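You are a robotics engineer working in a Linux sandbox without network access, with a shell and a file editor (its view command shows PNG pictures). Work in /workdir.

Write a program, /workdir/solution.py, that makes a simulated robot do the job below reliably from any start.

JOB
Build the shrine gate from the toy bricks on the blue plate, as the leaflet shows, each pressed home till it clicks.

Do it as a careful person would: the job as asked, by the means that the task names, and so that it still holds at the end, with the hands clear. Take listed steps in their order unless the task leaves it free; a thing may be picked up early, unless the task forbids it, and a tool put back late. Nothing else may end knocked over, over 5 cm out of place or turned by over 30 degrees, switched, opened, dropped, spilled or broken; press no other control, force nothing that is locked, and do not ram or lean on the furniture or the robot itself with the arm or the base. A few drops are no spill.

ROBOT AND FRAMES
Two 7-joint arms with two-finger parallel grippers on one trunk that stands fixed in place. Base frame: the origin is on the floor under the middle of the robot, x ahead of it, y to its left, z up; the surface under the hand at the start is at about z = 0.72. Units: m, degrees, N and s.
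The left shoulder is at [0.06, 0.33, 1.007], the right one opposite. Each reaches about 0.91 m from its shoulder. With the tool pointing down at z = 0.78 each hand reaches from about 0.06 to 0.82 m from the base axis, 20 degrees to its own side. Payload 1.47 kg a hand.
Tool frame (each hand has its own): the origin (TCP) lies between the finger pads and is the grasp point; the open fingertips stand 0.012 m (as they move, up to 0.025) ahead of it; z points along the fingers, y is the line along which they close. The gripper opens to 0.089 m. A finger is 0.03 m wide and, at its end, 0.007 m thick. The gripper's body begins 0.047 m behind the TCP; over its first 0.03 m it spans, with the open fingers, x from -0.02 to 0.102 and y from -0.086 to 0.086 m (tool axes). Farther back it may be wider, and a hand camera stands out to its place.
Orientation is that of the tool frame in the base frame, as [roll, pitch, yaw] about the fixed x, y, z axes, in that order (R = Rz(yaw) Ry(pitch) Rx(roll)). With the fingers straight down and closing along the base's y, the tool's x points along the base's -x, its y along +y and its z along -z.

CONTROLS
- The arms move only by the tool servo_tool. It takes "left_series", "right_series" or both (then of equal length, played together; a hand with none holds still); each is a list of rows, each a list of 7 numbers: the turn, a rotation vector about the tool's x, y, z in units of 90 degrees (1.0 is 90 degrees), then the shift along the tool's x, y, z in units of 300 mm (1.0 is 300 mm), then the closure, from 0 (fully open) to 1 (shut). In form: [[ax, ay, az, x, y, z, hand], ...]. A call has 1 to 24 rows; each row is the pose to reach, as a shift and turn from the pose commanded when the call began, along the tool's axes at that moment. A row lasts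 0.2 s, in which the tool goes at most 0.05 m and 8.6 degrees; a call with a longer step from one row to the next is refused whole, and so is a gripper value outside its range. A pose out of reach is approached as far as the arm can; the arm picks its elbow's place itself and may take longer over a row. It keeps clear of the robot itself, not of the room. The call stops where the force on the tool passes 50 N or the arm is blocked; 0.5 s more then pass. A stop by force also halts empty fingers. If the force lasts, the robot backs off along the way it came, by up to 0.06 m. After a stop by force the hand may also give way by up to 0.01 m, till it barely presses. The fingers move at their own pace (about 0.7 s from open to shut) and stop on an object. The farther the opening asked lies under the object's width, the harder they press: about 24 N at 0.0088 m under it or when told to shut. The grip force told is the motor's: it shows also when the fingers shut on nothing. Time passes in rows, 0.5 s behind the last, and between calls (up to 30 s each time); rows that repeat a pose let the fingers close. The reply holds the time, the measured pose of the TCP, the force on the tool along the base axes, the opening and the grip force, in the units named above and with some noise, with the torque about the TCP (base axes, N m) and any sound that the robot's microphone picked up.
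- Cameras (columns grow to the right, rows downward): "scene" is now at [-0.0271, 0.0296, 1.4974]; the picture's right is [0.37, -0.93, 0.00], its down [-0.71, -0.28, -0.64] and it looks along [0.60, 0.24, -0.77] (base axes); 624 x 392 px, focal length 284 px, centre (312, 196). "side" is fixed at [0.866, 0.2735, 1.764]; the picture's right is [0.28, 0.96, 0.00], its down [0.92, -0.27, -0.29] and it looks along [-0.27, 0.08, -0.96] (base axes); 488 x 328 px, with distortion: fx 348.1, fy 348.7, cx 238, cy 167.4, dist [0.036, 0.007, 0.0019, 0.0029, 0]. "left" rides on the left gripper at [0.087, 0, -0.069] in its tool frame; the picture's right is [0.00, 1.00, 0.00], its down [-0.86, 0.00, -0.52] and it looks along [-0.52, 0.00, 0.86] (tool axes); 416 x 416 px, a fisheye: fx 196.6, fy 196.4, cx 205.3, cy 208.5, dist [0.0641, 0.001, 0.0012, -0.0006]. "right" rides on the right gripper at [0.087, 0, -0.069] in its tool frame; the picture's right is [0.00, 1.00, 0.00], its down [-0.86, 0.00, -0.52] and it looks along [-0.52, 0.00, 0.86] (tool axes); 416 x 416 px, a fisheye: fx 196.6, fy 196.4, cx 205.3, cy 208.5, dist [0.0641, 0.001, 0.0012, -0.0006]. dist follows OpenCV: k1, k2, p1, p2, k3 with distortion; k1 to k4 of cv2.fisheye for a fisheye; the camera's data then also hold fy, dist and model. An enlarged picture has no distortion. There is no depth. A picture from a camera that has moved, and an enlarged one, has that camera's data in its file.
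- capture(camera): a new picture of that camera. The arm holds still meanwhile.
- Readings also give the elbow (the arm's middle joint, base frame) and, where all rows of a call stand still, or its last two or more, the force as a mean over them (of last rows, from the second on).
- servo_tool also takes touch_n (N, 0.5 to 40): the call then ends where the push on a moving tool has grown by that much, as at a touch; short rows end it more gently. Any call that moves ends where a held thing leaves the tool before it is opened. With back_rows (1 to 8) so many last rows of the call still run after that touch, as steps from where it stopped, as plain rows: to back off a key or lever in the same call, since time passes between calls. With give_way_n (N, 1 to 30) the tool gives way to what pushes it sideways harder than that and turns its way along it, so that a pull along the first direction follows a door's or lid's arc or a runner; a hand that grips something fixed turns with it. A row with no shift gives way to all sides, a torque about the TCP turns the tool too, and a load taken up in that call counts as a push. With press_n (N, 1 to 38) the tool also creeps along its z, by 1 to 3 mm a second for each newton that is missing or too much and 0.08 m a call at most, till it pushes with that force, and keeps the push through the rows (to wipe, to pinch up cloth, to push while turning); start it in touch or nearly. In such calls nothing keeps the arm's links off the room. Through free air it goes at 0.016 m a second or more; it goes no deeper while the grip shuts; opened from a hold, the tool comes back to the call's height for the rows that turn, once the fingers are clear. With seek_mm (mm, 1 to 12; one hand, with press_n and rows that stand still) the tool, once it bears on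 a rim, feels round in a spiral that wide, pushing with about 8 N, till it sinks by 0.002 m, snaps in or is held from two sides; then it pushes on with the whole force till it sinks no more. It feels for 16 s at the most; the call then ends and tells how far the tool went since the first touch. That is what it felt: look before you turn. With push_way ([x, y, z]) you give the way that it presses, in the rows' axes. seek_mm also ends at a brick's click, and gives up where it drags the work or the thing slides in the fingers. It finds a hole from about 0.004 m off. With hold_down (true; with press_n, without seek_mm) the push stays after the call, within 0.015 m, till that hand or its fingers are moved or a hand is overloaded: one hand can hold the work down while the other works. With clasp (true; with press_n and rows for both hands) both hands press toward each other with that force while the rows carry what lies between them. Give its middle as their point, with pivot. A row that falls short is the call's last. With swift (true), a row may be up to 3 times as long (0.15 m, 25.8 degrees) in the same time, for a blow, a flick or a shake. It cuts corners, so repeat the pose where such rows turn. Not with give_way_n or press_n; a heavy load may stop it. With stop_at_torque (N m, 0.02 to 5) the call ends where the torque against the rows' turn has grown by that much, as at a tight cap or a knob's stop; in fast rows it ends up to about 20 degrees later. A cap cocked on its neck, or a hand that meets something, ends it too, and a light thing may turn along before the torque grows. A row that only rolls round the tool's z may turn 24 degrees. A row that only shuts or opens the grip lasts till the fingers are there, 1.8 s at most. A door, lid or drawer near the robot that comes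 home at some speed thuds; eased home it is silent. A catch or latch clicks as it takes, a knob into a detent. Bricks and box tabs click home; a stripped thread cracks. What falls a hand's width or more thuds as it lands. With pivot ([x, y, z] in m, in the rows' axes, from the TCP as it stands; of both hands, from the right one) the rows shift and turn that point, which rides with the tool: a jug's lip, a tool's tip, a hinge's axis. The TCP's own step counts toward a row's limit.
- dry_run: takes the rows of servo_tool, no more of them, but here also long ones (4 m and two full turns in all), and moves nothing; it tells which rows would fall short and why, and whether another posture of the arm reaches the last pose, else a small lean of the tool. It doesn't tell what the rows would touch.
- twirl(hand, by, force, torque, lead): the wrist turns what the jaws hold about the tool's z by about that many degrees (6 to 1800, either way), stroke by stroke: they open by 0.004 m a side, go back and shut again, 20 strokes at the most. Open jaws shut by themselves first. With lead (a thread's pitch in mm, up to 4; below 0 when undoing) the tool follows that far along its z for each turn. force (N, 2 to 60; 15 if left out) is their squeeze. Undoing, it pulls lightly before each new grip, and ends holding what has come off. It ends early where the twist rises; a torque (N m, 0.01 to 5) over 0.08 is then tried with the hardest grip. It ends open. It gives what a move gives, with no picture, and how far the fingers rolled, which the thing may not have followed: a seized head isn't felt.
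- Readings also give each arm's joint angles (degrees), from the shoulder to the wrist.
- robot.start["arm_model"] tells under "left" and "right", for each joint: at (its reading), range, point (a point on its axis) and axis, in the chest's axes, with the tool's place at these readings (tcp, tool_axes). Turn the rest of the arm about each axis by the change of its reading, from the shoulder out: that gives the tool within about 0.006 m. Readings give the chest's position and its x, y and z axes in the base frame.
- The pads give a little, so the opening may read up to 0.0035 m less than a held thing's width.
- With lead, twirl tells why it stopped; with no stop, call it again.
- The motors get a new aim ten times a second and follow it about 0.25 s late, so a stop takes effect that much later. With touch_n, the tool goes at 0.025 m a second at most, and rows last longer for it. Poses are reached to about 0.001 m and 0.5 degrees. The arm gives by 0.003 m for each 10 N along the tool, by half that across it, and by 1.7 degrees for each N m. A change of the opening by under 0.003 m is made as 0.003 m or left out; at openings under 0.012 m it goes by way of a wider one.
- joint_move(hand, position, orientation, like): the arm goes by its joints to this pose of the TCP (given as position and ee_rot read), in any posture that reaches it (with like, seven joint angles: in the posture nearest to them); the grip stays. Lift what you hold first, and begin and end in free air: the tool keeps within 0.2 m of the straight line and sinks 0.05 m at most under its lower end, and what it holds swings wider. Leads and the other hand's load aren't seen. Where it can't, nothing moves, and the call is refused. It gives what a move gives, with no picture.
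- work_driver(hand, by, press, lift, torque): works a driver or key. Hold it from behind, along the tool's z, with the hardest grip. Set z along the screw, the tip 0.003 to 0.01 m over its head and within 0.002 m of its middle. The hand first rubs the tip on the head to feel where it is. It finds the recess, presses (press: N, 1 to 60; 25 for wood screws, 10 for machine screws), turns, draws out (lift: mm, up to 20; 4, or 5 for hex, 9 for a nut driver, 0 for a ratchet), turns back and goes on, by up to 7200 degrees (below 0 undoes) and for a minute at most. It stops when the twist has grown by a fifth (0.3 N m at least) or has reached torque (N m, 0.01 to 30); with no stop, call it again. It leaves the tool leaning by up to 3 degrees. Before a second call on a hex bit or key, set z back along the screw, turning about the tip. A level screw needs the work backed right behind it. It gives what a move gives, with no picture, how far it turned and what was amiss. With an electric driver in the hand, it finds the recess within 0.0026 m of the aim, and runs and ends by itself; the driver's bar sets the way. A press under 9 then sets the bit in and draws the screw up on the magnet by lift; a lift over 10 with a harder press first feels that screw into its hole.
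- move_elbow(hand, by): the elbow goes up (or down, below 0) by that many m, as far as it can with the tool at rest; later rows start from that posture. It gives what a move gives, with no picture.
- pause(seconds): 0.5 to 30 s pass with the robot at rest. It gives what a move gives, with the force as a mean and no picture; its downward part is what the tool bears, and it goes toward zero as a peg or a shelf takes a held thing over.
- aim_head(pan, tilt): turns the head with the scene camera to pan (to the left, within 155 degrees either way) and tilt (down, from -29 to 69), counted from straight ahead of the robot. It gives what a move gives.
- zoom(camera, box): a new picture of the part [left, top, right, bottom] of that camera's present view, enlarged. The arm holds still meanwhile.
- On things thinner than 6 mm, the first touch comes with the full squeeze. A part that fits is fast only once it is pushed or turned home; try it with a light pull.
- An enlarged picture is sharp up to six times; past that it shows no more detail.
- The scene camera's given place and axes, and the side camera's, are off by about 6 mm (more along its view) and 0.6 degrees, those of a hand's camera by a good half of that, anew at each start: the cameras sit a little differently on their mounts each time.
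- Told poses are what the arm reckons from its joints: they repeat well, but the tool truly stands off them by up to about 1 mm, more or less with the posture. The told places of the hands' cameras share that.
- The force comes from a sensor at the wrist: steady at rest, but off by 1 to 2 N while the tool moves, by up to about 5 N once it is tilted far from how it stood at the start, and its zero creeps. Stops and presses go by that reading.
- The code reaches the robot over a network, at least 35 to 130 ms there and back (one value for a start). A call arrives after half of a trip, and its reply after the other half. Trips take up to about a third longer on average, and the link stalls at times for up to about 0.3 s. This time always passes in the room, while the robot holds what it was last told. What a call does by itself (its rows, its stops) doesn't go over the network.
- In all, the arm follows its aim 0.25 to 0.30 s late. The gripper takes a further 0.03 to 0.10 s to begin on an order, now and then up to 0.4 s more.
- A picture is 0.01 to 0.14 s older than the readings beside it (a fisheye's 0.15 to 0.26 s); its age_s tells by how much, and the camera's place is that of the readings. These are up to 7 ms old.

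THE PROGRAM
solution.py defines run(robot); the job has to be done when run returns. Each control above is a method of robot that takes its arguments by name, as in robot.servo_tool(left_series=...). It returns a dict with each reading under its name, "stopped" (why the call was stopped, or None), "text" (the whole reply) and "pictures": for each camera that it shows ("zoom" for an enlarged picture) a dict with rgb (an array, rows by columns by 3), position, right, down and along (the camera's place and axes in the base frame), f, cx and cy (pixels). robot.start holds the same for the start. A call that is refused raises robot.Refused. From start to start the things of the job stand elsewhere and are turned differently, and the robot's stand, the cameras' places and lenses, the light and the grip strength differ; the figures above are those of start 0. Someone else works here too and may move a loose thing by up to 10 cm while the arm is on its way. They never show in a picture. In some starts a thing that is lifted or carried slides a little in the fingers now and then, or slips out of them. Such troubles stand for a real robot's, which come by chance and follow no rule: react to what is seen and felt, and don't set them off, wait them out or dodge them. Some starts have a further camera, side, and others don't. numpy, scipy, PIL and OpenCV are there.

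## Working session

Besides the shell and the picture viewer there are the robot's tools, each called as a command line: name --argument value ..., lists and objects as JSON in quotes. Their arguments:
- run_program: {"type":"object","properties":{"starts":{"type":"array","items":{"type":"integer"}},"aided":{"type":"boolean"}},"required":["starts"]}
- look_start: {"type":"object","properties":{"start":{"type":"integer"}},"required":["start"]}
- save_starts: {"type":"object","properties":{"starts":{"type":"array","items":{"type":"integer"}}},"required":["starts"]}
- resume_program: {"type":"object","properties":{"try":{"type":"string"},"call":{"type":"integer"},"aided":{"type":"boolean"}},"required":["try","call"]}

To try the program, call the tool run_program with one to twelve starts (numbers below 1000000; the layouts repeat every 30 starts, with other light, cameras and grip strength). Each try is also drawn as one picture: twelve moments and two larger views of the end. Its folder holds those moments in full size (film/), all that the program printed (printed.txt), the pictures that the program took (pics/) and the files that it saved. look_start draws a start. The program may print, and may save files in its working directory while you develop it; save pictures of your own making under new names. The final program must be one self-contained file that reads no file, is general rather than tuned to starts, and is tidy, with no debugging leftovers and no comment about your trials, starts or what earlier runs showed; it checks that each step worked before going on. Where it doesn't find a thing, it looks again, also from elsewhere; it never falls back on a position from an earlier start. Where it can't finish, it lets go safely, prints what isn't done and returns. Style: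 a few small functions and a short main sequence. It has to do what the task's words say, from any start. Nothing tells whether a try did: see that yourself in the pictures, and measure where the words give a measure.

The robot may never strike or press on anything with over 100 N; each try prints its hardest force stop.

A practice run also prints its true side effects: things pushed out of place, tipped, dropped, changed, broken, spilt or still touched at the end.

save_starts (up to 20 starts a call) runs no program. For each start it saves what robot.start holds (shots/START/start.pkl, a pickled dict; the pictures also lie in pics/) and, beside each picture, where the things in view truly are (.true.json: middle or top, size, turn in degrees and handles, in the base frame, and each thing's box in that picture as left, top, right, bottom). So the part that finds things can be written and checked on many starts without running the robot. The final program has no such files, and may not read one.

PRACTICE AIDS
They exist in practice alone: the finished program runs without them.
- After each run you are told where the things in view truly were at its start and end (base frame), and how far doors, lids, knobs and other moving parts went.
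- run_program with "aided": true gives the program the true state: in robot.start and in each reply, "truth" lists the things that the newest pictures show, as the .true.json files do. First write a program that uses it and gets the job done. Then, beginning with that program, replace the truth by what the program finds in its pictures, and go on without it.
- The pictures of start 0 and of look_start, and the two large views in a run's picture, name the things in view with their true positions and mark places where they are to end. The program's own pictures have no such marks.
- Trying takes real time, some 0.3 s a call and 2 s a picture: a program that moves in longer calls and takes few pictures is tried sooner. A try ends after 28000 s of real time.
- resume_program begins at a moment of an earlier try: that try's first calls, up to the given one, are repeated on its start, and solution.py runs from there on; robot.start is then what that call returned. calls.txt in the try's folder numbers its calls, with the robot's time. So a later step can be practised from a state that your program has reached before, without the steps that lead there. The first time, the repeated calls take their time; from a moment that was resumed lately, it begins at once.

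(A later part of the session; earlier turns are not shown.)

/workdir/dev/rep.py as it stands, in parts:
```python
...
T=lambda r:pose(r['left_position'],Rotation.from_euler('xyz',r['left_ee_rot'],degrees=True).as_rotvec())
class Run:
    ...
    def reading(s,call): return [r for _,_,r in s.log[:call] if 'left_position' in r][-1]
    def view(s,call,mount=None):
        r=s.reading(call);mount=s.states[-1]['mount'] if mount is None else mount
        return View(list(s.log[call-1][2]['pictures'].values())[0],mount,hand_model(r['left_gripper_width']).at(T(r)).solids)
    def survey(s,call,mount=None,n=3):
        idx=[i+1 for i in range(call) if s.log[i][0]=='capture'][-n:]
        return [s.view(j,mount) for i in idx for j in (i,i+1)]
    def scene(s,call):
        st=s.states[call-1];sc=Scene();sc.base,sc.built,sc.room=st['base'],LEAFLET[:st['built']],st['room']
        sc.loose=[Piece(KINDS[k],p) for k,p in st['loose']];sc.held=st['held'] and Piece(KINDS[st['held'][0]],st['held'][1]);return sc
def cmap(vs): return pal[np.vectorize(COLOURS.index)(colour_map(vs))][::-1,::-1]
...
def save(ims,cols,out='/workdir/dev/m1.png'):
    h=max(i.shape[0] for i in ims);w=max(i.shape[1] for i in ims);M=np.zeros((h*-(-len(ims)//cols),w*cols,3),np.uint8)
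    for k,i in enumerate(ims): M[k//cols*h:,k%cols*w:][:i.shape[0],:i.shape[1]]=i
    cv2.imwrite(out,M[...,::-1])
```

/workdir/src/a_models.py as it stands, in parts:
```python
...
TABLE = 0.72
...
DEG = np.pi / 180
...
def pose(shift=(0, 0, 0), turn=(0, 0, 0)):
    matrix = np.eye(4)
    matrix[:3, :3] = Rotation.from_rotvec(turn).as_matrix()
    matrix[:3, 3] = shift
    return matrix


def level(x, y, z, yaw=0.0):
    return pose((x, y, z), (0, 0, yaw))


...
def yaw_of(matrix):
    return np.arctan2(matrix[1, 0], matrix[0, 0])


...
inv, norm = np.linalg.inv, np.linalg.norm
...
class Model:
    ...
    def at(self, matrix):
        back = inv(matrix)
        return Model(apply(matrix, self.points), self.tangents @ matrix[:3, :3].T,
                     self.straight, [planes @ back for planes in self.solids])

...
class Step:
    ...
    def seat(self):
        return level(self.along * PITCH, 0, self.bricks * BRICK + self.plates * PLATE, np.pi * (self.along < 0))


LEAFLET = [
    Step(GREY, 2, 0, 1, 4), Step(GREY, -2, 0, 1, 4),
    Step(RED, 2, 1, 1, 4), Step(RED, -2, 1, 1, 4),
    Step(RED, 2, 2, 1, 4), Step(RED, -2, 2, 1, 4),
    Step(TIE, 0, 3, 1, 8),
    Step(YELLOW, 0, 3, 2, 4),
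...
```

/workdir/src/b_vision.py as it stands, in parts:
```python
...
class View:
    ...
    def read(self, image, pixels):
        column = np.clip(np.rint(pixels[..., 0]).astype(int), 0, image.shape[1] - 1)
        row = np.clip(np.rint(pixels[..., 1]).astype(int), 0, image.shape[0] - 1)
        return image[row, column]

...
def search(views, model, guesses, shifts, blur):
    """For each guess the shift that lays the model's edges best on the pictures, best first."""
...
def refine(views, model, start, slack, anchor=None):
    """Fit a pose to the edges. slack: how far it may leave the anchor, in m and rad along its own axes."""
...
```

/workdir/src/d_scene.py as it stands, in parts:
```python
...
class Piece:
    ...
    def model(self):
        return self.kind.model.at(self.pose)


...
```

```bash
cd /workdir; cat > dev/press.py <<'E'
import sys,re
for f in sys.argv[1:]:
    print('##',f);cur=''
    for l in open(f'runs/{f}/dbg.txt'):
        if 'STEP' in l: st=l.split('STEP')[1].split()[0]
        m=re.search(r'\]\s+(\S*) z=(\S+) off \[\s*(\S+)\s+(\S+)\s+(\S+?)\s*\] tilt \[\s*(\S+)\s+(\S+?)\s*\] yaw (\S+) F \[(\S+), (\S+), (\S+)\]',l)
        if not m: continue
        k=m.group(1);v=[float(x) for x in m.groups()[1:]]
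        if k=='2':
            if cur: print(cur)
            cur=f's{st:>2} ({v[1]:.1f},{v[2]:.1f}) z{v[3]:.1f}:'
        elif k=='L':
            cur+=f' {v[9]:.0f}@{v[3]:.1f}'+('*' if 'click' in l else '')+(f'[{v[7]:.0f},{v[8]:.0f}]' if abs(v[7])+abs(v[8])>3 else '')
    print(cur)
E
python3 dev/press.py 017_start1 017_start4 017_start7 017_start12 017_start23
```

```text
## 017_start1
s 0 (0.2,0.2) z3.0: 6@2.8 10@1.9 12@-0.2* 0@-0.1
s 1 (0.2,1.2) z3.8: 5@3.8 10@3.8 16@3.8 21@3.6 26@3.3 31@2.6[-3,0] 36@2.1[-4,0] 36@1.7[-3,0] 1@1.9
s 1 (-0.4,0.3) z3.1: 5@2.9 11@2.3 14@0.8 21@0.8 27@0.7[-2,1] 31@0.7 37@0.7[-2,1] 1@0.6
s 1 (0.1,-0.4) z1.3: 6@1.3 10@1.3 16@1.3 21@1.3 26@1.3 31@1.3 37@1.3[-4,1] 1@1.3
s 1 (-0.1,0.3) z0.7: 5@0.7 10@0.7 16@0.7 20@0.7 26@0.7 31@0.7[-3,0] 36@0.8[-2,1] 0@0.7
s 1 (-0.3,0.2) z1.2: 5@1.2 10@1.2 16@1.2 22@1.2 26@1.2 32@1.2 37@1.2[-4,1] 1@1.2
s 1 (-0.4,0.1) z1.2: 5@1.3 10@1.2 16@1.2 21@1.2 26@1.2 31@1.2 36@1.2[-3,-0] 0@1.2
s 1 (-0.1,0.2) z1.1: 5@1.1 10@0.9 16@0.9 20@1.0 26@1.1 32@1.1 36@1.1 0@1.1
s 1 (-0.3,-0.1) z1.3: 6@1.2 10@1.2 15@1.2 21@1.2 25@1.2 31@1.2 36@1.2[-3,-0] 0@1.2
## 017_start4
s 0 (0.2,-0.1) z3.5: 4@3.2 10@2.8 11@0.1* 1@0.1
s 1 (0.1,0.6) z3.2: 5@3.1 9@2.7 11@0.2* 0@0.3
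s 2 (-0.2,0.1) z3.5: 5@3.3 7@1.2 13@0.0 20@-0.2* 1@-0.1
s 3 (0.4,-0.1) z2.9: 5@2.8 10@2.4 10@-0.2 20@-0.3* 0@-0.3
s 4 (0.3,-0.3) z3.1: 4@3.0 10@2.6 11@-0.0 20@-0.1* 0@-0.0
s 5 (0.1,0.3) z3.7: 5@3.5 10@2.9 11@0.1 19@-0.0* 0@-0.0
s 6 (0.2,-0.6) z3.8: 4@3.7 9@3.5 14@3.3 19@3.2[-2,1] 20@0.3* -0@0.5
s 7 (-0.8,0.4) z4.2: 4@4.2 9@4.2 14@4.2 19@3.7[-3,-0] 24@3.4[-5,0] 28@2.4[-5,-0] 34@2.0[-7,0] 35@1.5[-5,0] -0@1.0
s 7 (0.2,-1.0) z2.7: 4@2.6 8@2.0 10@-0.2 19@-0.3[-2,1] 24@-0.4[-2,1] 28@-0.7*[-3,1] -0@-0.6
s 8 (0.5,0.1) z3.6: 4@3.5 10@3.5[-3,1] 14@3.4 18@3.3[-2,2] 23@3.1[-3,1] 28@2.3[-4,0] 33@1.9[-5,1] 36@1.8[-5,1] -0@2.0
s 8 (0.3,-0.4) z3.4: 4@3.3 9@3.3 14@3.3 18@3.1 24@3.1[-3,1] 28@3.1[-4,1] 33@3.0[-5,1] 36@2.8[-6,1] -0@3.0
s 8 (0.1,0.2) z2.7: 2@2.4 8@2.2 8@-0.8 18@-0.9* 0@-0.2
s 9 (0.7,-0.1) z3.6: 4@3.6 9@3.6 14@3.6 18@2.9 23@2.7[-4,1] 28@2.5[-5,0] 33@2.4[-6,1] 36@2.1[-6,1] -0@2.3
s 9 (0.1,0.2) z3.6: 4@3.4 9@3.4 14@3.3[-3,1] 18@3.3 23@3.2[-4,1] 28@3.1[-3,0] 1@-1.2* 2@-1.3
## 017_start7
s 0 (0.1,0.0) z3.1: 6@2.7 8@1.3 14@-0.1* 0@-0.1
s 1 (0.2,-0.1) z3.1: 6@3.1 11@2.6 13@-0.2* 0@-0.1
s 2 (-0.1,-0.0) z2.8: 5@2.5 8@-0.1 16@-0.6* 0@-0.5
s 3 (0.3,0.2) z3.4: 6@3.2 11@2.8 12@0.1* 0@0.2
s 4 (-0.1,-0.1) z3.1: 5@2.7 9@1.5 14@-0.0* 0@0.1
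s 5 (-0.1,0.2) z3.5: 5@3.3 10@2.7 12@0.1* 0@0.2
s 6 (-0.1,-0.4) z4.0: 5@3.9 10@3.6 16@3.1 18@0.6 27@-0.0*[-2,1] 0@0.3
s 7 (-0.2,-0.5) z3.3: 5@3.1 10@2.4 13@-0.2* 0@-0.2
s 8 (0.0,-0.5) z2.5: 5@2.3 9@1.3 13@-0.9* 0@-0.9
s 9 (-0.2,0.3) z2.7: 5@2.5 9@1.4 13@-0.6* 0@-0.5
s10 (0.4,-0.2) z4.2: 6@3.9 11@3.8 16@3.4 22@3.2[-4,1] 28@3.0[-5,1] 31@1.1[-4,1] 34@-1.6[-3,1] 0@-1.6*
s11 (-0.3,-0.1) z3.9: 5@3.7 10@3.5 16@3.1 21@2.8 22@-0.0* 0@0.2
## 017_start12
s 0 (-0.1,-0.1) z2.7: 5@2.5 10@2.2 11@-0.4 21@-0.4[-4,-0] 25@-0.7* 0@-0.5
s 1 (0.1,0.4) z2.8: 5@2.6 9@2.2 11@-0.5* -0@-0.5
s 2 (0.4,-0.7) z3.0: 5@2.7 9@2.2 11@-0.2 21@-0.3* 0@-0.3
s 3 (0.3,0.2) z3.1: 5@2.8 9@2.1 11@-0.1 21@-0.2* 0@-0.1
s 4 (0.3,-0.4) z3.2: 5@3.0 9@2.4 11@0.1 21@0.0* 0@0.1
s 5 (-0.1,-0.1) z3.3: 5@3.1 9@1.9 12@-0.0* 0@-0.0
s 6 (0.2,-0.7) z3.4: 5@3.2 10@3.1 15@2.9 20@2.7[-3,0] 20@0.1* 0@0.3
s 7 (-0.1,-0.7) z2.9: 5@2.7 9@2.0 11@-0.4* 1@-0.4
s 8 (0.0,-0.3) z3.1: 5@2.9 10@2.4 11@-0.3* 0@-0.2
s 9 (-0.5,0.4) z3.1: 5@2.9 10@2.2 13@0.0 22@-0.0[-3,-0] 26@-0.7*[-3,-1] 2@-0.3
s10 (-0.1,-0.6) z3.7: 5@3.5 10@3.2 15@3.0 20@2.8[-3,-1] 25@2.7[-4,-1] 30@2.5[-5,-1] 32@-0.3[-3,-1] 38@-2.6*[-4,-1] 2@-2.1
s11 (0.1,-0.6) z4.4: 6@4.2 11@4.2 16@4.2 21@4.1 26@3.9[-5,-0] 32@3.7[-5,-1] 36@3.0[-6,-0] 1@3.3
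s11 (-0.2,-0.8) z4.7: 6@4.5 10@4.3 16@4.2[-2,-1] 21@4.2[-3,-0] 26@4.2[-3,-1] 31@4.0[-4,-0] 36@3.8[-4,-0] 37@3.3[-5,-1] 1@3.4
s11 (0.2,-0.3) z3.6: 5@3.4 10@3.2 15@2.9 20@2.7 22@-0.1* 1@0.4
s12 (0.3,-0.5) z3.4: 6@3.1 10@2.6 12@-0.0* 1@-0.1
s13 (-0.3,0.1) z3.3: 6@3.1 10@2.6 12@-0.2* 1@-0.1
## 017_start23
s 0 (-0.2,-0.1) z3.2: 6@3.1 11@2.6 13@0.1* 0@0.2
s 1 (-0.2,0.5) z3.2: 5@2.9 8@0.9 15@-0.2 22@-0.7*[-2,2] 1@-0.3
s 2 (-0.1,-0.1) z2.4: 6@2.2 10@1.7 12@-0.9* 0@-0.6
s 3 (-0.0,0.2) z3.1: 5@3.0 8@1.2 14@-0.0* 0@-0.0
s 4 (0.3,-0.2) z3.3: 5@3.1 10@2.8 11@-0.1* 0@0.0
s 5 (0.3,0.5) z3.1: 5@2.9 9@1.6 13@-0.4* 0@-0.3
s 6 (0.4,0.1) z3.9: 6@3.7 10@3.5 16@3.0[-3,0] 18@0.4 18@-6.1* 1@-5.7
s 7 (-0.1,-0.1) z3.2: 4@2.8 9@2.4 10@-0.1 19@-0.6* -1@-0.1
s 8 (-0.4,-0.4) z3.2: 5@2.3 9@1.4 12@-0.4* 0@-0.8
s 9 (0.1,-0.5) z2.9: 5@2.7 11@2.0 12@-0.8* 1@-0.7
s10 (0.3,-0.3) z3.4: 6@3.2 11@3.0 16@2.7 21@2.4[-2,2] 23@-0.2 33@-0.7[-5,2] 32@-3.1[-3,1] 1@-2.8
s10 (0.2,-0.6) z0.4: 5@-0.0 11@-0.0 17@-0.0[-3,1] 22@-0.0[-5,2] 27@-0.1[-4,1] 25@-5.3* 1@-4.8
s11 (-0.2,-0.4) z4.3: 6@4.2 11@4.0 16@3.6 22@3.5[-4,0] 23@0.9 18@-8.1* 0@-7.8
s12 (-0.2,-0.6) z3.8: 4@3.1 9@2.7 11@-0.2* 0@-0.2
s13 (0.2,0.2) z3.0: 5@2.8 10@2.3 12@-0.5* 0@-0.2
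```

```bash
cd /workdir && cat > dev/t7.py <<'E'
from rep import *
for n in ('017_start4','017_start7','017_start12','017_start23'):
    r=Run(n);out=[];zg=None;prev=None
    for i,((name,kw,rep),st) in enumerate(zip(r.log,r.states)):
        if name!='servo_tool' or st is None or 'left_series' not in kw: continue
        if st['held'] is None and rep['left_grip_force']>10 and len(kw['left_series'])==1: zg=rep['left_position'][2];done=False;pg=rep['left_position']
        if st['held'] is not None and not done and rep['left_force'][2]>7:
            step=LEAFLET[st['built']];kin=rep['left_position'][2]-zg-step.seat[2,3]
            vis=(inv(st['base']@step.seat)@T(rep)@st['held'][1])[2,3]
            if min(kin,vis)<0.0007: done=True;out.append(f"{st['built']}:{kin*1e3:.1f}/{vis*1e3:.1f}@{rep['left_force'][2]:.0f}(b{st['base'][2,3]*1e3-720:.1f})")
    print(n,' '.join(out))
E
python3 dev/t7.py; grep -A12 "STEP 8" runs/017_start4/dbg.txt | cut -c1-170; grep -B3 -A3 "passed\|50" runs/017_start4/dbg.txt | grep -v find_ | grep -B2 -A1 "F \[[-0-9., ]* 1\.[0-9]\].*click" | cut -c1-170 | head
```

```text
017_start4 0:0.2/0.1@11(b0.1) 1:0.3/0.2@11(b0.0) 2:-0.1/0.0@13(b0.3) 3:0.3/-0.2@10(b0.2) 4:-0.1/-0.0@11(b0.1) 5:0.2/0.1@11(b0.2) 6:0.0/0.3@20(b0.1) 7:0.6/2.0@8(b0.5) 8:-1.7/-0.8@8(b0.7)
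017_start7 0:-0.1/-0.1@14(b-0.3) 1:0.2/-0.2@13(b-0.1) 2:0.6/-0.1@8(b0.4) 3:-0.0/0.1@12(b0.6) 4:0.3/-0.0@14(b0.0) 5:0.1/0.1@12(b-0.1) 6:0.3/0.6@18(b-0.2) 7:-0.2/-0.2@13(b0.1) 8:-0.2/-0.9@13(b0.4) 9:0.2/-0.6@13(b0.6) 10:-1.9/-1.6@34(b0.3) 11:0.0/-0.0@22(b-0.0)
017_start12 0:0.1/-0.4@11(b-0.1) 1:-0.1/-0.5@11(b-0.4) 2:0.2/-0.2@11(b-0.1) 3:0.3/-0.1@11(b-0.5) 4:0.4/0.1@11(b-0.3) 5:0.2/-0.0@12(b-0.2) 6:0.2/0.1@20(b-0.1) 7:0.2/-0.4@11(b0.2) 8:-0.2/-0.3@11(b-0.2) 9:6.0/0.0@13(b0.2) 10:-0.3/-0.3@32(b-0.1) 11:-1.8/-0.1@22(b-0.4) 12:0.3/-0.0@12(b-0.2) 13:2.4/-0.2@12(b-0.1)
017_start23 0:-0.0/0.1@13(b-0.3) 1:0.1/-0.2@15(b-0.1) 2:-0.1/-0.9@12(b0.2) 3:0.2/-0.0@14(b-0.2) 4:-0.1/-0.1@11(b-0.4) 5:-0.4/-0.4@13(b-0.5) 6:0.1/0.4@18(b-0.5) 7:0.2/-0.1@10(b-0.1) 8:0.4/-0.4@12(b0.2) 9:0.0/-0.8@12(b0.1) 10:0.0/-0.2@23(b-0.1) 11:-7.9/-8.1@18(b-0.5) 12:0.0/-0.2@11(b-0.1) 13:0.3/-0.5@12(b-0.2)
[223 346s] ==== STEP 8 red 2x2 brick
[223 346s] PICK red 2x2 brick [550.48 333.91] polar [492.5    0.47 750.54   4.56   0.05   0.03]
[229 357s]     4 z=0.7505  F [-0.1, 0.4, -0.7] w 0.0425  
[230 358s]      z=0.7506  F [-0.3, 0.5, -0.5] w 0.0316  
[231 360s] pick moved [-0.44  0.26  0.17 -0.03  0.05  0.41] w 0.0316 [79] cpu 0.1
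[235 368s] sight held [ 0.35  0.38 -0.66 -0.   -0.06  0.03] base [ 0.14 -0.14 -0.06 -0.02 -0.02  0.03] z 0.7202 seat z 0.8218 [69, 76, 44, 47, 32, 31] cpu 0.3
[237 371s]     4 z=0.8298 off [1.3  0.53 8.02] tilt [-0.14  0.07] yaw 0.1 F [-0.4, 0.5, -0.7] w 0.0316  
[238 371s] sight held [-0.44 -0.32  0.5  -0.    0.05 -0.1 ] base [ 0.08 -0.42  0.44 -0.01 -0.02  0.02] z 0.7207 seat z 0.8217 [71, 72] cpu 0.2
[240 375s]     2 z=0.8253 off [0.47 0.09 3.56] tilt [-0.13  0.11] yaw 0.0 F [-0.2, 0.5, -0.5] w 0.0316  the force on the tool 
[241 376s]     L z=0.8252 off [ 0.42 -0.07  3.47] tilt [0.07 0.01] yaw -0.1 F [-1.2, 0.8, 4.4] w 0.0316  
[242 377s]     L z=0.8252 off [ 0.41 -0.19  3.48] tilt [0.27 0.21] yaw -0.1 F [-2.6, 1.0, 9.6] w 0.0316  
[243 378s]     L z=0.8251 off [ 0.38 -0.15  3.38] tilt [0.37 0.31] yaw -0.1 F [-1.3, 1.7, 13.7] w 0.0316  
[244 379s]     L z=0.8250 off [ 0.43 -0.26  3.28] tilt [0.27 0.51] yaw -0.1 F [-2.0, 1.7, 18.3] w 0.0316  
```

```bash
cd /workdir && cat > dev/t8.py <<'E'
from rep import *
import sys
IN_HAND = (0.004, 0.001, 0.001, 0.03 * DEG, 0.3 * DEG, 0.3 * DEG)
for n in sys.argv[1:]:
    r=Run(n);print('##',n);out=[]
    for i,((name,kw,rep),st) in enumerate(zip(r.log,r.states)):
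        if name!='servo_tool' or st is None or 'left_series' not in kw: continue
        if st['held'] is None and rep['left_grip_force']>10 and len(kw['left_series'])==1: kin=r.states[i+1]['held'][1]
        if kw.get('touch_n')==2:
            step=LEAFLET[st['built']];v=r.view(i-1);tool=T(r.reading(i-1));sc=r.scene(i+1);k=step.kind
            loose=sc.held.pose;e0=(inv(sc.base@step.seat)@T(rep)@loose)[:3,3]*1e3
            dz=(inv(kin)@loose)[2,3]
            anc=loose@pose((0,0,-dz)) if abs(dz)<0.001 else loose
            f=refine([v],k.model,tool@anc,(0.004,0.004,0.00001,0.03*DEG,0.3*DEG,0.3*DEG))
            v.blockers+=k.model.at(f).solids
            b=refine([v],sc.gate,level(*sc.base[:2,3],TABLE,yaw_of(sc.base)),(0.01,0.01,0.00001,0.003*DEG,0.003*DEG,10*DEG))
            e1=(inv(b@step.seat)@T(rep)@inv(tool)@f)[:3,3]*1e3
            z=[x[2]['left_position'][2] for x in r.log[i+1:i+4]]
            cam=np.sign((inv(b@step.seat)@tool)[0,0])
            out.append(f"s{st['built']}{'+' if cam>0 else '-'} {e0[0]:.1f},{e0[1]:.1f},{e0[2]:.1f}>{e1[0]:.1f},{e1[1]:.1f},{e1[2]:.1f}{' MISS' if z[0]-z[2]<0.00025 else ''}")
    print(' | '.join(out))
E
python3 dev/t8.py 017_start4 017_start7 017_start12 017_start23
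```

```text
## 017_start4
s0- 0.2,-0.1,3.5>0.3,-0.1,3.4 | s1- 0.2,0.6,3.2>-0.2,0.6,3.6 | s2- -0.2,0.0,3.5>-0.1,0.1,3.5 | s3- 0.4,-0.1,2.9>0.3,-0.1,3.0 | s4- 0.3,-0.3,3.1>0.6,-0.4,2.8 | s5+ 0.1,0.3,3.7>0.3,0.4,4.0 | s6- 0.2,-0.6,3.8>0.0,-0.7,4.3 | s7- -0.8,0.4,4.2>-1.1,0.3,4.7 MISS | s7- 0.2,-1.0,2.7>-0.2,-1.1,3.1 | s8+ 0.5,0.1,3.6>1.6,0.0,4.4 MISS | s8+ 0.3,-0.4,3.4>0.7,-0.5,4.1 MISS | s8+ 0.1,0.2,2.7>1.1,0.3,3.4 | s9+ 0.7,-0.1,3.6>2.2,-0.2,4.8 MISS | s9+ 0.1,0.2,3.6>-0.3,0.3,3.6 MISS
## 017_start7
s0- 0.1,0.0,3.1>0.1,-0.0,3.0 | s1- 0.2,-0.1,3.2>-0.8,-0.1,4.0 | s2+ -0.1,-0.0,2.8>0.9,0.0,3.6 | s3+ 0.3,0.2,3.4>0.3,0.2,3.6 | s4- -0.1,-0.1,3.1>-0.4,-0.1,3.4 | s5- -0.1,0.2,3.5>-0.5,0.1,3.9 | s6- -0.1,-0.4,4.0>-0.7,-0.4,4.6 | s7- -0.2,-0.5,3.3>-0.2,-0.6,3.3 | s8+ 0.0,-0.5,2.5>0.9,-0.5,3.4 | s9+ -0.2,0.3,2.7>1.1,0.4,3.8 | s10- 0.4,-0.2,4.2>0.6,-0.3,4.1 | s11+ -0.3,-0.1,3.9>-0.5,-0.3,3.7
## 017_start12
s0+ -0.1,-0.1,2.7>0.4,-0.1,3.1 | s1- 0.1,0.4,2.8>-0.3,0.4,3.1 | s2+ 0.4,-0.7,3.0>0.9,-0.7,3.4 | s3- 0.3,0.2,3.1>-0.3,0.0,3.6 | s4- 0.3,-0.4,3.2>-0.4,-0.4,3.8 | s5+ -0.1,-0.1,3.3>0.2,-0.1,3.5 | s6- 0.2,-0.7,3.4>0.1,-0.7,3.5 | s7+ -0.1,-0.7,2.9>0.7,-0.7,3.7 | s8- 0.0,-0.3,3.1>-0.1,-0.4,3.1 | s9+ -0.5,0.4,3.1>-0.3,0.5,3.3 | s10+ -0.1,-0.6,3.7>-0.1,-0.7,3.6 | s11- 0.1,-0.6,4.4>-0.9,-0.8,5.0 MISS | s11- -0.2,-0.8,4.7>0.1,-0.9,4.2 | s11- 0.3,-0.3,3.6>1.4,-0.4,2.3 | s12+ 0.3,-0.5,3.4>0.1,-0.7,3.2 | s13+ -0.3,0.1,3.3>-0.3,0.5,3.3
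## 017_start23
s0- -0.2,-0.2,3.2>-0.6,-0.1,3.6 | s1+ -0.2,0.5,3.2>0.3,0.5,3.6 | s2+ -0.2,-0.1,2.4>1.0,-0.1,3.5 | s3- -0.0,0.2,3.1>-0.6,0.2,3.6 | s4- 0.3,-0.2,3.3>0.2,-0.2,3.4 | s5- 0.3,0.5,3.1>-0.2,0.5,3.2 | s6- 0.4,0.1,3.9>0.4,0.0,3.6 | s7- -0.1,-0.1,3.2>-0.2,-0.2,3.4 | s8+ -0.4,-0.4,3.2>0.8,-0.5,4.1 | s9+ 0.2,-0.5,2.8>0.2,-0.5,2.9 | s10- 0.3,-0.3,3.4>-0.3,-0.5,3.8 | s10- 0.3,-0.5,0.4>0.3,-0.8,0.3 MISS | s11- -0.2,-0.4,4.3>-0.8,-0.5,4.5 | s12+ -0.2,-0.6,3.8>0.1,-0.6,4.1 | s13+ 0.2,0.2,3.0>0.8,0.1,3.7
```

```bash
cd /workdir && grep -A8 "STEP 10" runs/017_start4/dbg.txt | cut -c1-160;  grep -m3 -B2 "FAILED" runs/017_start7/dbg.txt | cut -c1-160; grep -m2 -A0 find_pieces runs/017_start7/dbg.txt | cut -c1-700; grep "slope" runs/017_start12/dbg.txt | grep -v find_ | cut -c1-100; grep -A14 "STEP 12" runs/017_start12/dbg.txt | grep sight | cut -c1-170; grep -A14 "STEP 12" runs/017_start23/dbg.txt | grep sight | cut -c1-170; cat > dev/t6.py <<'E'
from rep import *
import glob,re
r=Run('017_start7');vs=r.survey(14)
c=cv2.resize(cmap(vs),None,fx=1.386,fy=1.386,interpolation=cv2.INTER_NEAREST)
k=int(re.search(r'\[(\d+) \d+s\] sight FAILED',open('runs/017_start7/dbg.txt').read()).group(1))
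ov=cv2.imread(f'runs/017_start7/ov_{k:03d}_1.jpg')[...,::-1]
r4=Run('017_start4');v4=r4.survey(len(r4.log))
print([t for t in r4.log[-2][2]['truth'] if 'eight brick' in t['name']])
save([vs[1].rgb.astype(np.uint8),c[:,116:532],cv2.resize(ov,(416,416),interpolation=cv2.INTER_AREA),r.view(k).rgb.astype(np.uint8),v4[1].rgb.astype(np.uint8),v4[3].rgb.astype(np.uint8)],3)
E
python3 dev/t6.py
```

```text
[313 464s] ==== STEP 10 red 2x8 brick
[313 464s] PICK red 2x8 brick [710.13 101.28] polar [689.16 -19.38 750.47 -84.7    0.09  -0.09]
[318 473s]     4 z=0.7502  F [-0.4, 0.8, -0.9] w 0.0425  
[319 474s]      z=0.7505  F [-0.2, 0.9, -0.7] w 0.0316  
[320 476s] pick moved [ 0.25  0.21  0.28  0.1   0.08 -0.12] w 0.0316 [85] cpu 0.1
[322 480s]      z=0.8853  F [-0.3, 0.9, -0.6] w 0.0  the held thing left t thud
Setback: the move was stopped: stopped in row 8 (left hand): the held thing left the tool; the commanded pose is now the measured one.
[331 491s] find_base [696.57 367.03 720.32] 100.9 [56] cpu 5.1
[331 491s] find_pieces black2x3slope(0.607,0.188,-71) black2x4brick(0.609,0.404,105) black2x3slope(0.799,0.466,55) [37, 40, 37, 33, 61, 60, 60, 53, 33, 66, 66, 
[339 543s]      z=0.7488  F [0.2, -0.3, 0.1] w 0.0316  
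[340 545s] pick moved [-0.18 -0.58  0.14  0.03  0.02  0.33] w 0.0316 [72] cpu 0.2
[344 556s] sight FAILED the black 2x3 slope does not sit in the fingers as it should [45]
--
[371 610s] sight held [-3.28 -0.25 -2.65 -0.   -0.2   0.07] base [ 0.01  0.19  0.08 -0.01 -0.02  0.08] z 0.7202 seat z 0.8606 [51, 81, 33, 30, 34, 38] cpu 0.3
[373 614s]     4 z=0.8682 off [ 1.14 -0.01  7.57] tilt [-0.34  0.08] yaw -0.1 F [0.0, -0.2, -0.4] w 0.0316  
[374 614s] sight FAILED the black 2x3 slope does not sit in the fingers as it should [46]
--
[398 663s]      z=0.7485  F [-0.2, 0.0, 0.0] w 0.0316  
[399 664s] pick moved [-0.56  0.28  0.07 -0.02  0.07  0.39] w 0.0316 [72] cpu 0.1
[402 668s] sight FAILED the black 2x3 slope does not sit in the fingers as it should [47]
[22 43s] find_pieces red2x8plate(0.445,0.132,85) red2x2brick(0.533,0.338,102) red2x2brick(0.543,0.148,65) red2x2brick(0.550,0.425,100) red2x2brick(0.580,0.480,169) red2x2brick(0.639,0.621,162) red2x8brick(0.676,0.122,83) red2x2brick(0.803,0.396,125) yellow2x2brick(0.621,0.560,78) grey2x2brick(0.736,0.469,91) black2x4brick(0.527,0.261,81) black2x3slope(0.612,0.092,-96) black2x3slope(0.804,0.576,57) [66, 38, 71, 75, 72, 71, 70, 55, 68, 76, 65, 74, 64, 71, 71, 72, 44, 72, 72, 72] cpu 8.2
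--
[53 102s] find_pieces red2x8plate(0.445,0.132,85) red2x2brick(0.533,0.338,101) red2x2brick(0.543,0.148,66) red2x2brick(0.550,0.425,100) red2x2brick(0.579,0.480,169) red2x2brick(0.639,0.621,161) red2x8brick(0.676,0.122,83) red2x2brick(0.803,0.396,-145) yellow2x2brick(0.621,0.560,78) grey2x2brick(0.567,-0.002,167) black2x4brick(0.526,0.261,81) black2x3slope(0.612,0.092,-96) black2x3slope(0.804,0.576,57) [63, 47, 71, 74, 71, 70, 71, 56, 69, 78, 68, 68, 66, 70, 70, 70, 42, 72, 72, 72] cpu 5.8
[387 581s] ==== STEP 12 black 2x3 slope
[387 581s] PICK black 2x3 slope [680.18 161.19] polar [641.72 -14.7  748.64 -80.55  -0.08  -0.03]
[410 617s] ==== STEP 13 black 2x3 slope
[410 617s] PICK black 2x3 slope [812.77 498.51] polar [762.62  11.92 753.7   71.92   5.01 -16.48]
[424 640s] PICK black 2x3 slope [680.46 555.64] polar [658.23  19.49 748.67  70.88   0.     0.  ]
[443 665s] PICK black 2x3 slope [703.4  543.76] polar [674.63  17.96 748.6   56.32   0.    -0.04]
[398 603s] sight held [ 0.72 -0.1  -1.49 -0.   -0.05 -0.15] base [-0.49  0.21  0.08 -0.01 -0.02  0.04] z 0.7198 seat z 0.8581 [51, 88, 44, 39, 42, 46] cpu 0.3
[401 607s] sight held [ 0.01 -0.14  0.07  0.    0.   -0.09] base [-0.11 -0.3  -0.02 -0.02 -0.02  0.14] z 0.7198 seat z 0.8580 [55, 80] cpu 0.3
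[427 653s] sight held [-0.13 -0.5  -0.27 -0.   -0.07 -0.04] base [-0.16 -0.32  0.25  0.   -0.01 -0.03] z 0.7198 seat z 0.8575 [56, 86, 48, 45, 45, 44] cpu 0.3
[430 656s] sight held [ 0.18  0.14 -0.14  0.   -0.02  0.01] base [-0.27  0.09  0.05 -0.01 -0.02 -0.02] z 0.7199 seat z 0.8577 [62, 80] cpu 0.3
[{'name': 'red two-by-eight brick', 'centre': [0.666, 0.229, 0.735], 'size': [0.128, 0.032, 0.023], 'yaw': 82.0, 'tilt': 177, 'foot_top_z': [0.72, 0.75]}]
```

View /workdir/dev/m1.png

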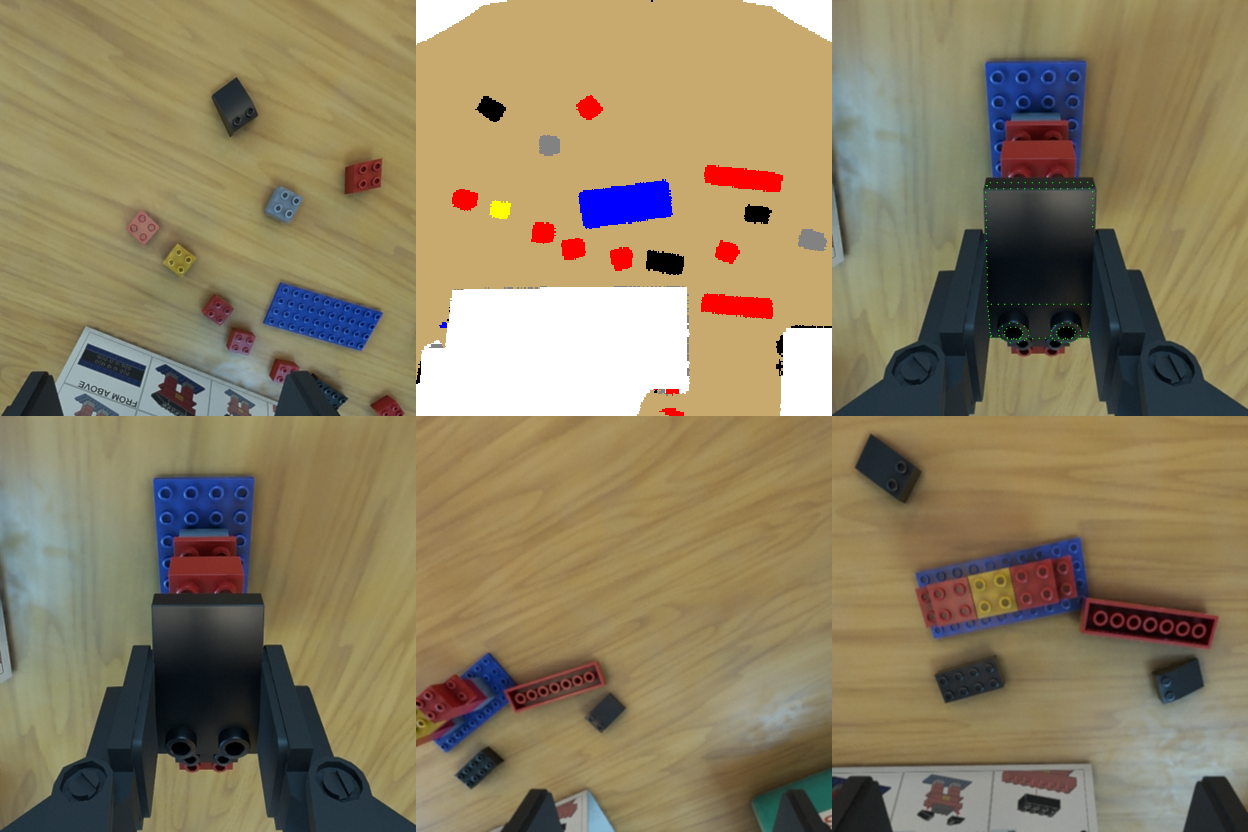

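View /workdir/runs/017_start15/film.png

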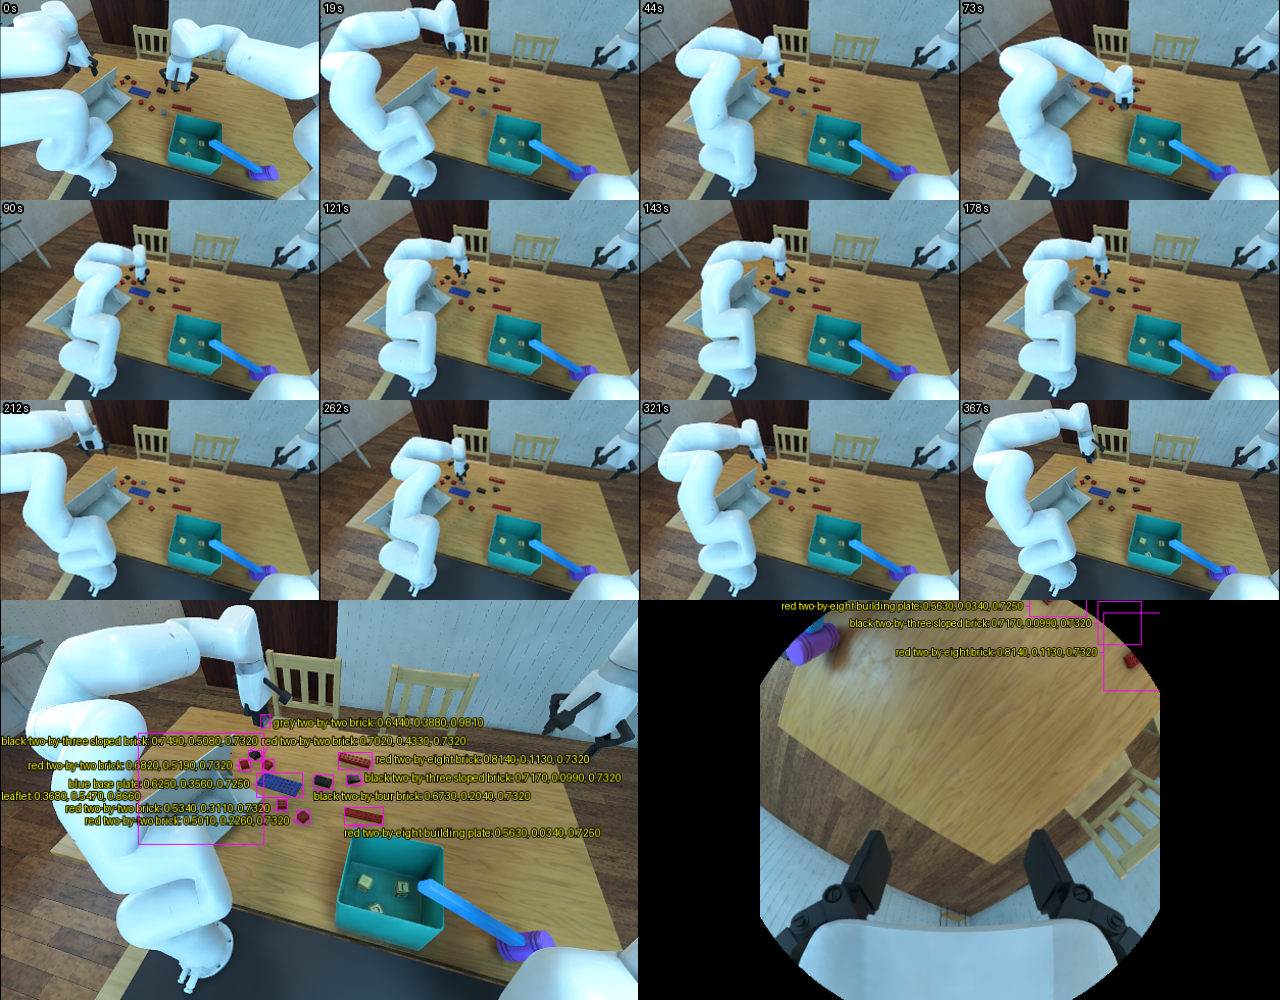

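```bash
cd /workdir && grep -m3 -E "PICK|pick FAILED" runs/017_start23/dbg.txt | cut -c1-140; grep -m2 find_pieces runs/017_start23/dbg.txt | grep -o "grey[^)]*)" ; grep -m1 -B4 "met some" runs/017_start15/dbg.txt | cut -c1-170; cat > dev/t6.py <<'E'
from rep import *
r=Run('017_start15');vs=r.survey(14)
c=cv2.resize(cmap(vs),None,fx=1.386,fy=1.386,interpolation=cv2.INTER_NEAREST)
print([t for t in r.log[12][2]['truth'] if 'leaf' in t['name']])
side=r.start['pictures'].get('side',r.start['pictures']['scene'])['rgb']
save([vs[0].rgb.astype(np.uint8),vs[1].rgb.astype(np.uint8),vs[3].rgb.astype(np.uint8),c[:,:416],r.start['pictures']['scene']['rgb'][:,:416],r.start['pictures']['left']['rgb']],3)
E
python3 dev/t6.py
```

```text
[22 45s] PICK grey 2x2 brick [570.77  13.65] polar [600.79 -31.77 750.55  40.41  -0.    -0.02]
[25 61s] pick FAILED the grey 2x2 brick is not where it was seen [30]
[35 72s] PICK grey 2x2 brick [615.88 -49.24] polar [672.92 -34.3  750.29 -36.46   0.    -0.01]
grey2x2brick(0.571,0.014,99)
grey2x2brick(0.741,0.534,-101)
grey2x2brick(0.616,-0.049,109)
grey2x2brick(0.741,0.534,169)
[29 72s]      z=0.7503  F [0.2, 0.5, 0.6] w 0.0315  
[30 73s] pick moved [-1.04 -0.34  0.39  0.01  0.   -0.16] w 0.0315 [80] cpu 0.2
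[33 79s] sight held [ 0.49  0.03 -0.06 -0.   -0.11 -0.26] base [-0.39  0.07  0.06  0.   -0.    0.05] z 0.7196 seat z 0.7567 [75, 84, 52, 73, 64, 59] cpu 0.2
[35 82s]     4 z=0.8005  F [0.4, 0.9, -0.2] w 0.0315  the arm was blocked ( 
Setback: the grey 2x2 brick met something over its seat.
[]
```

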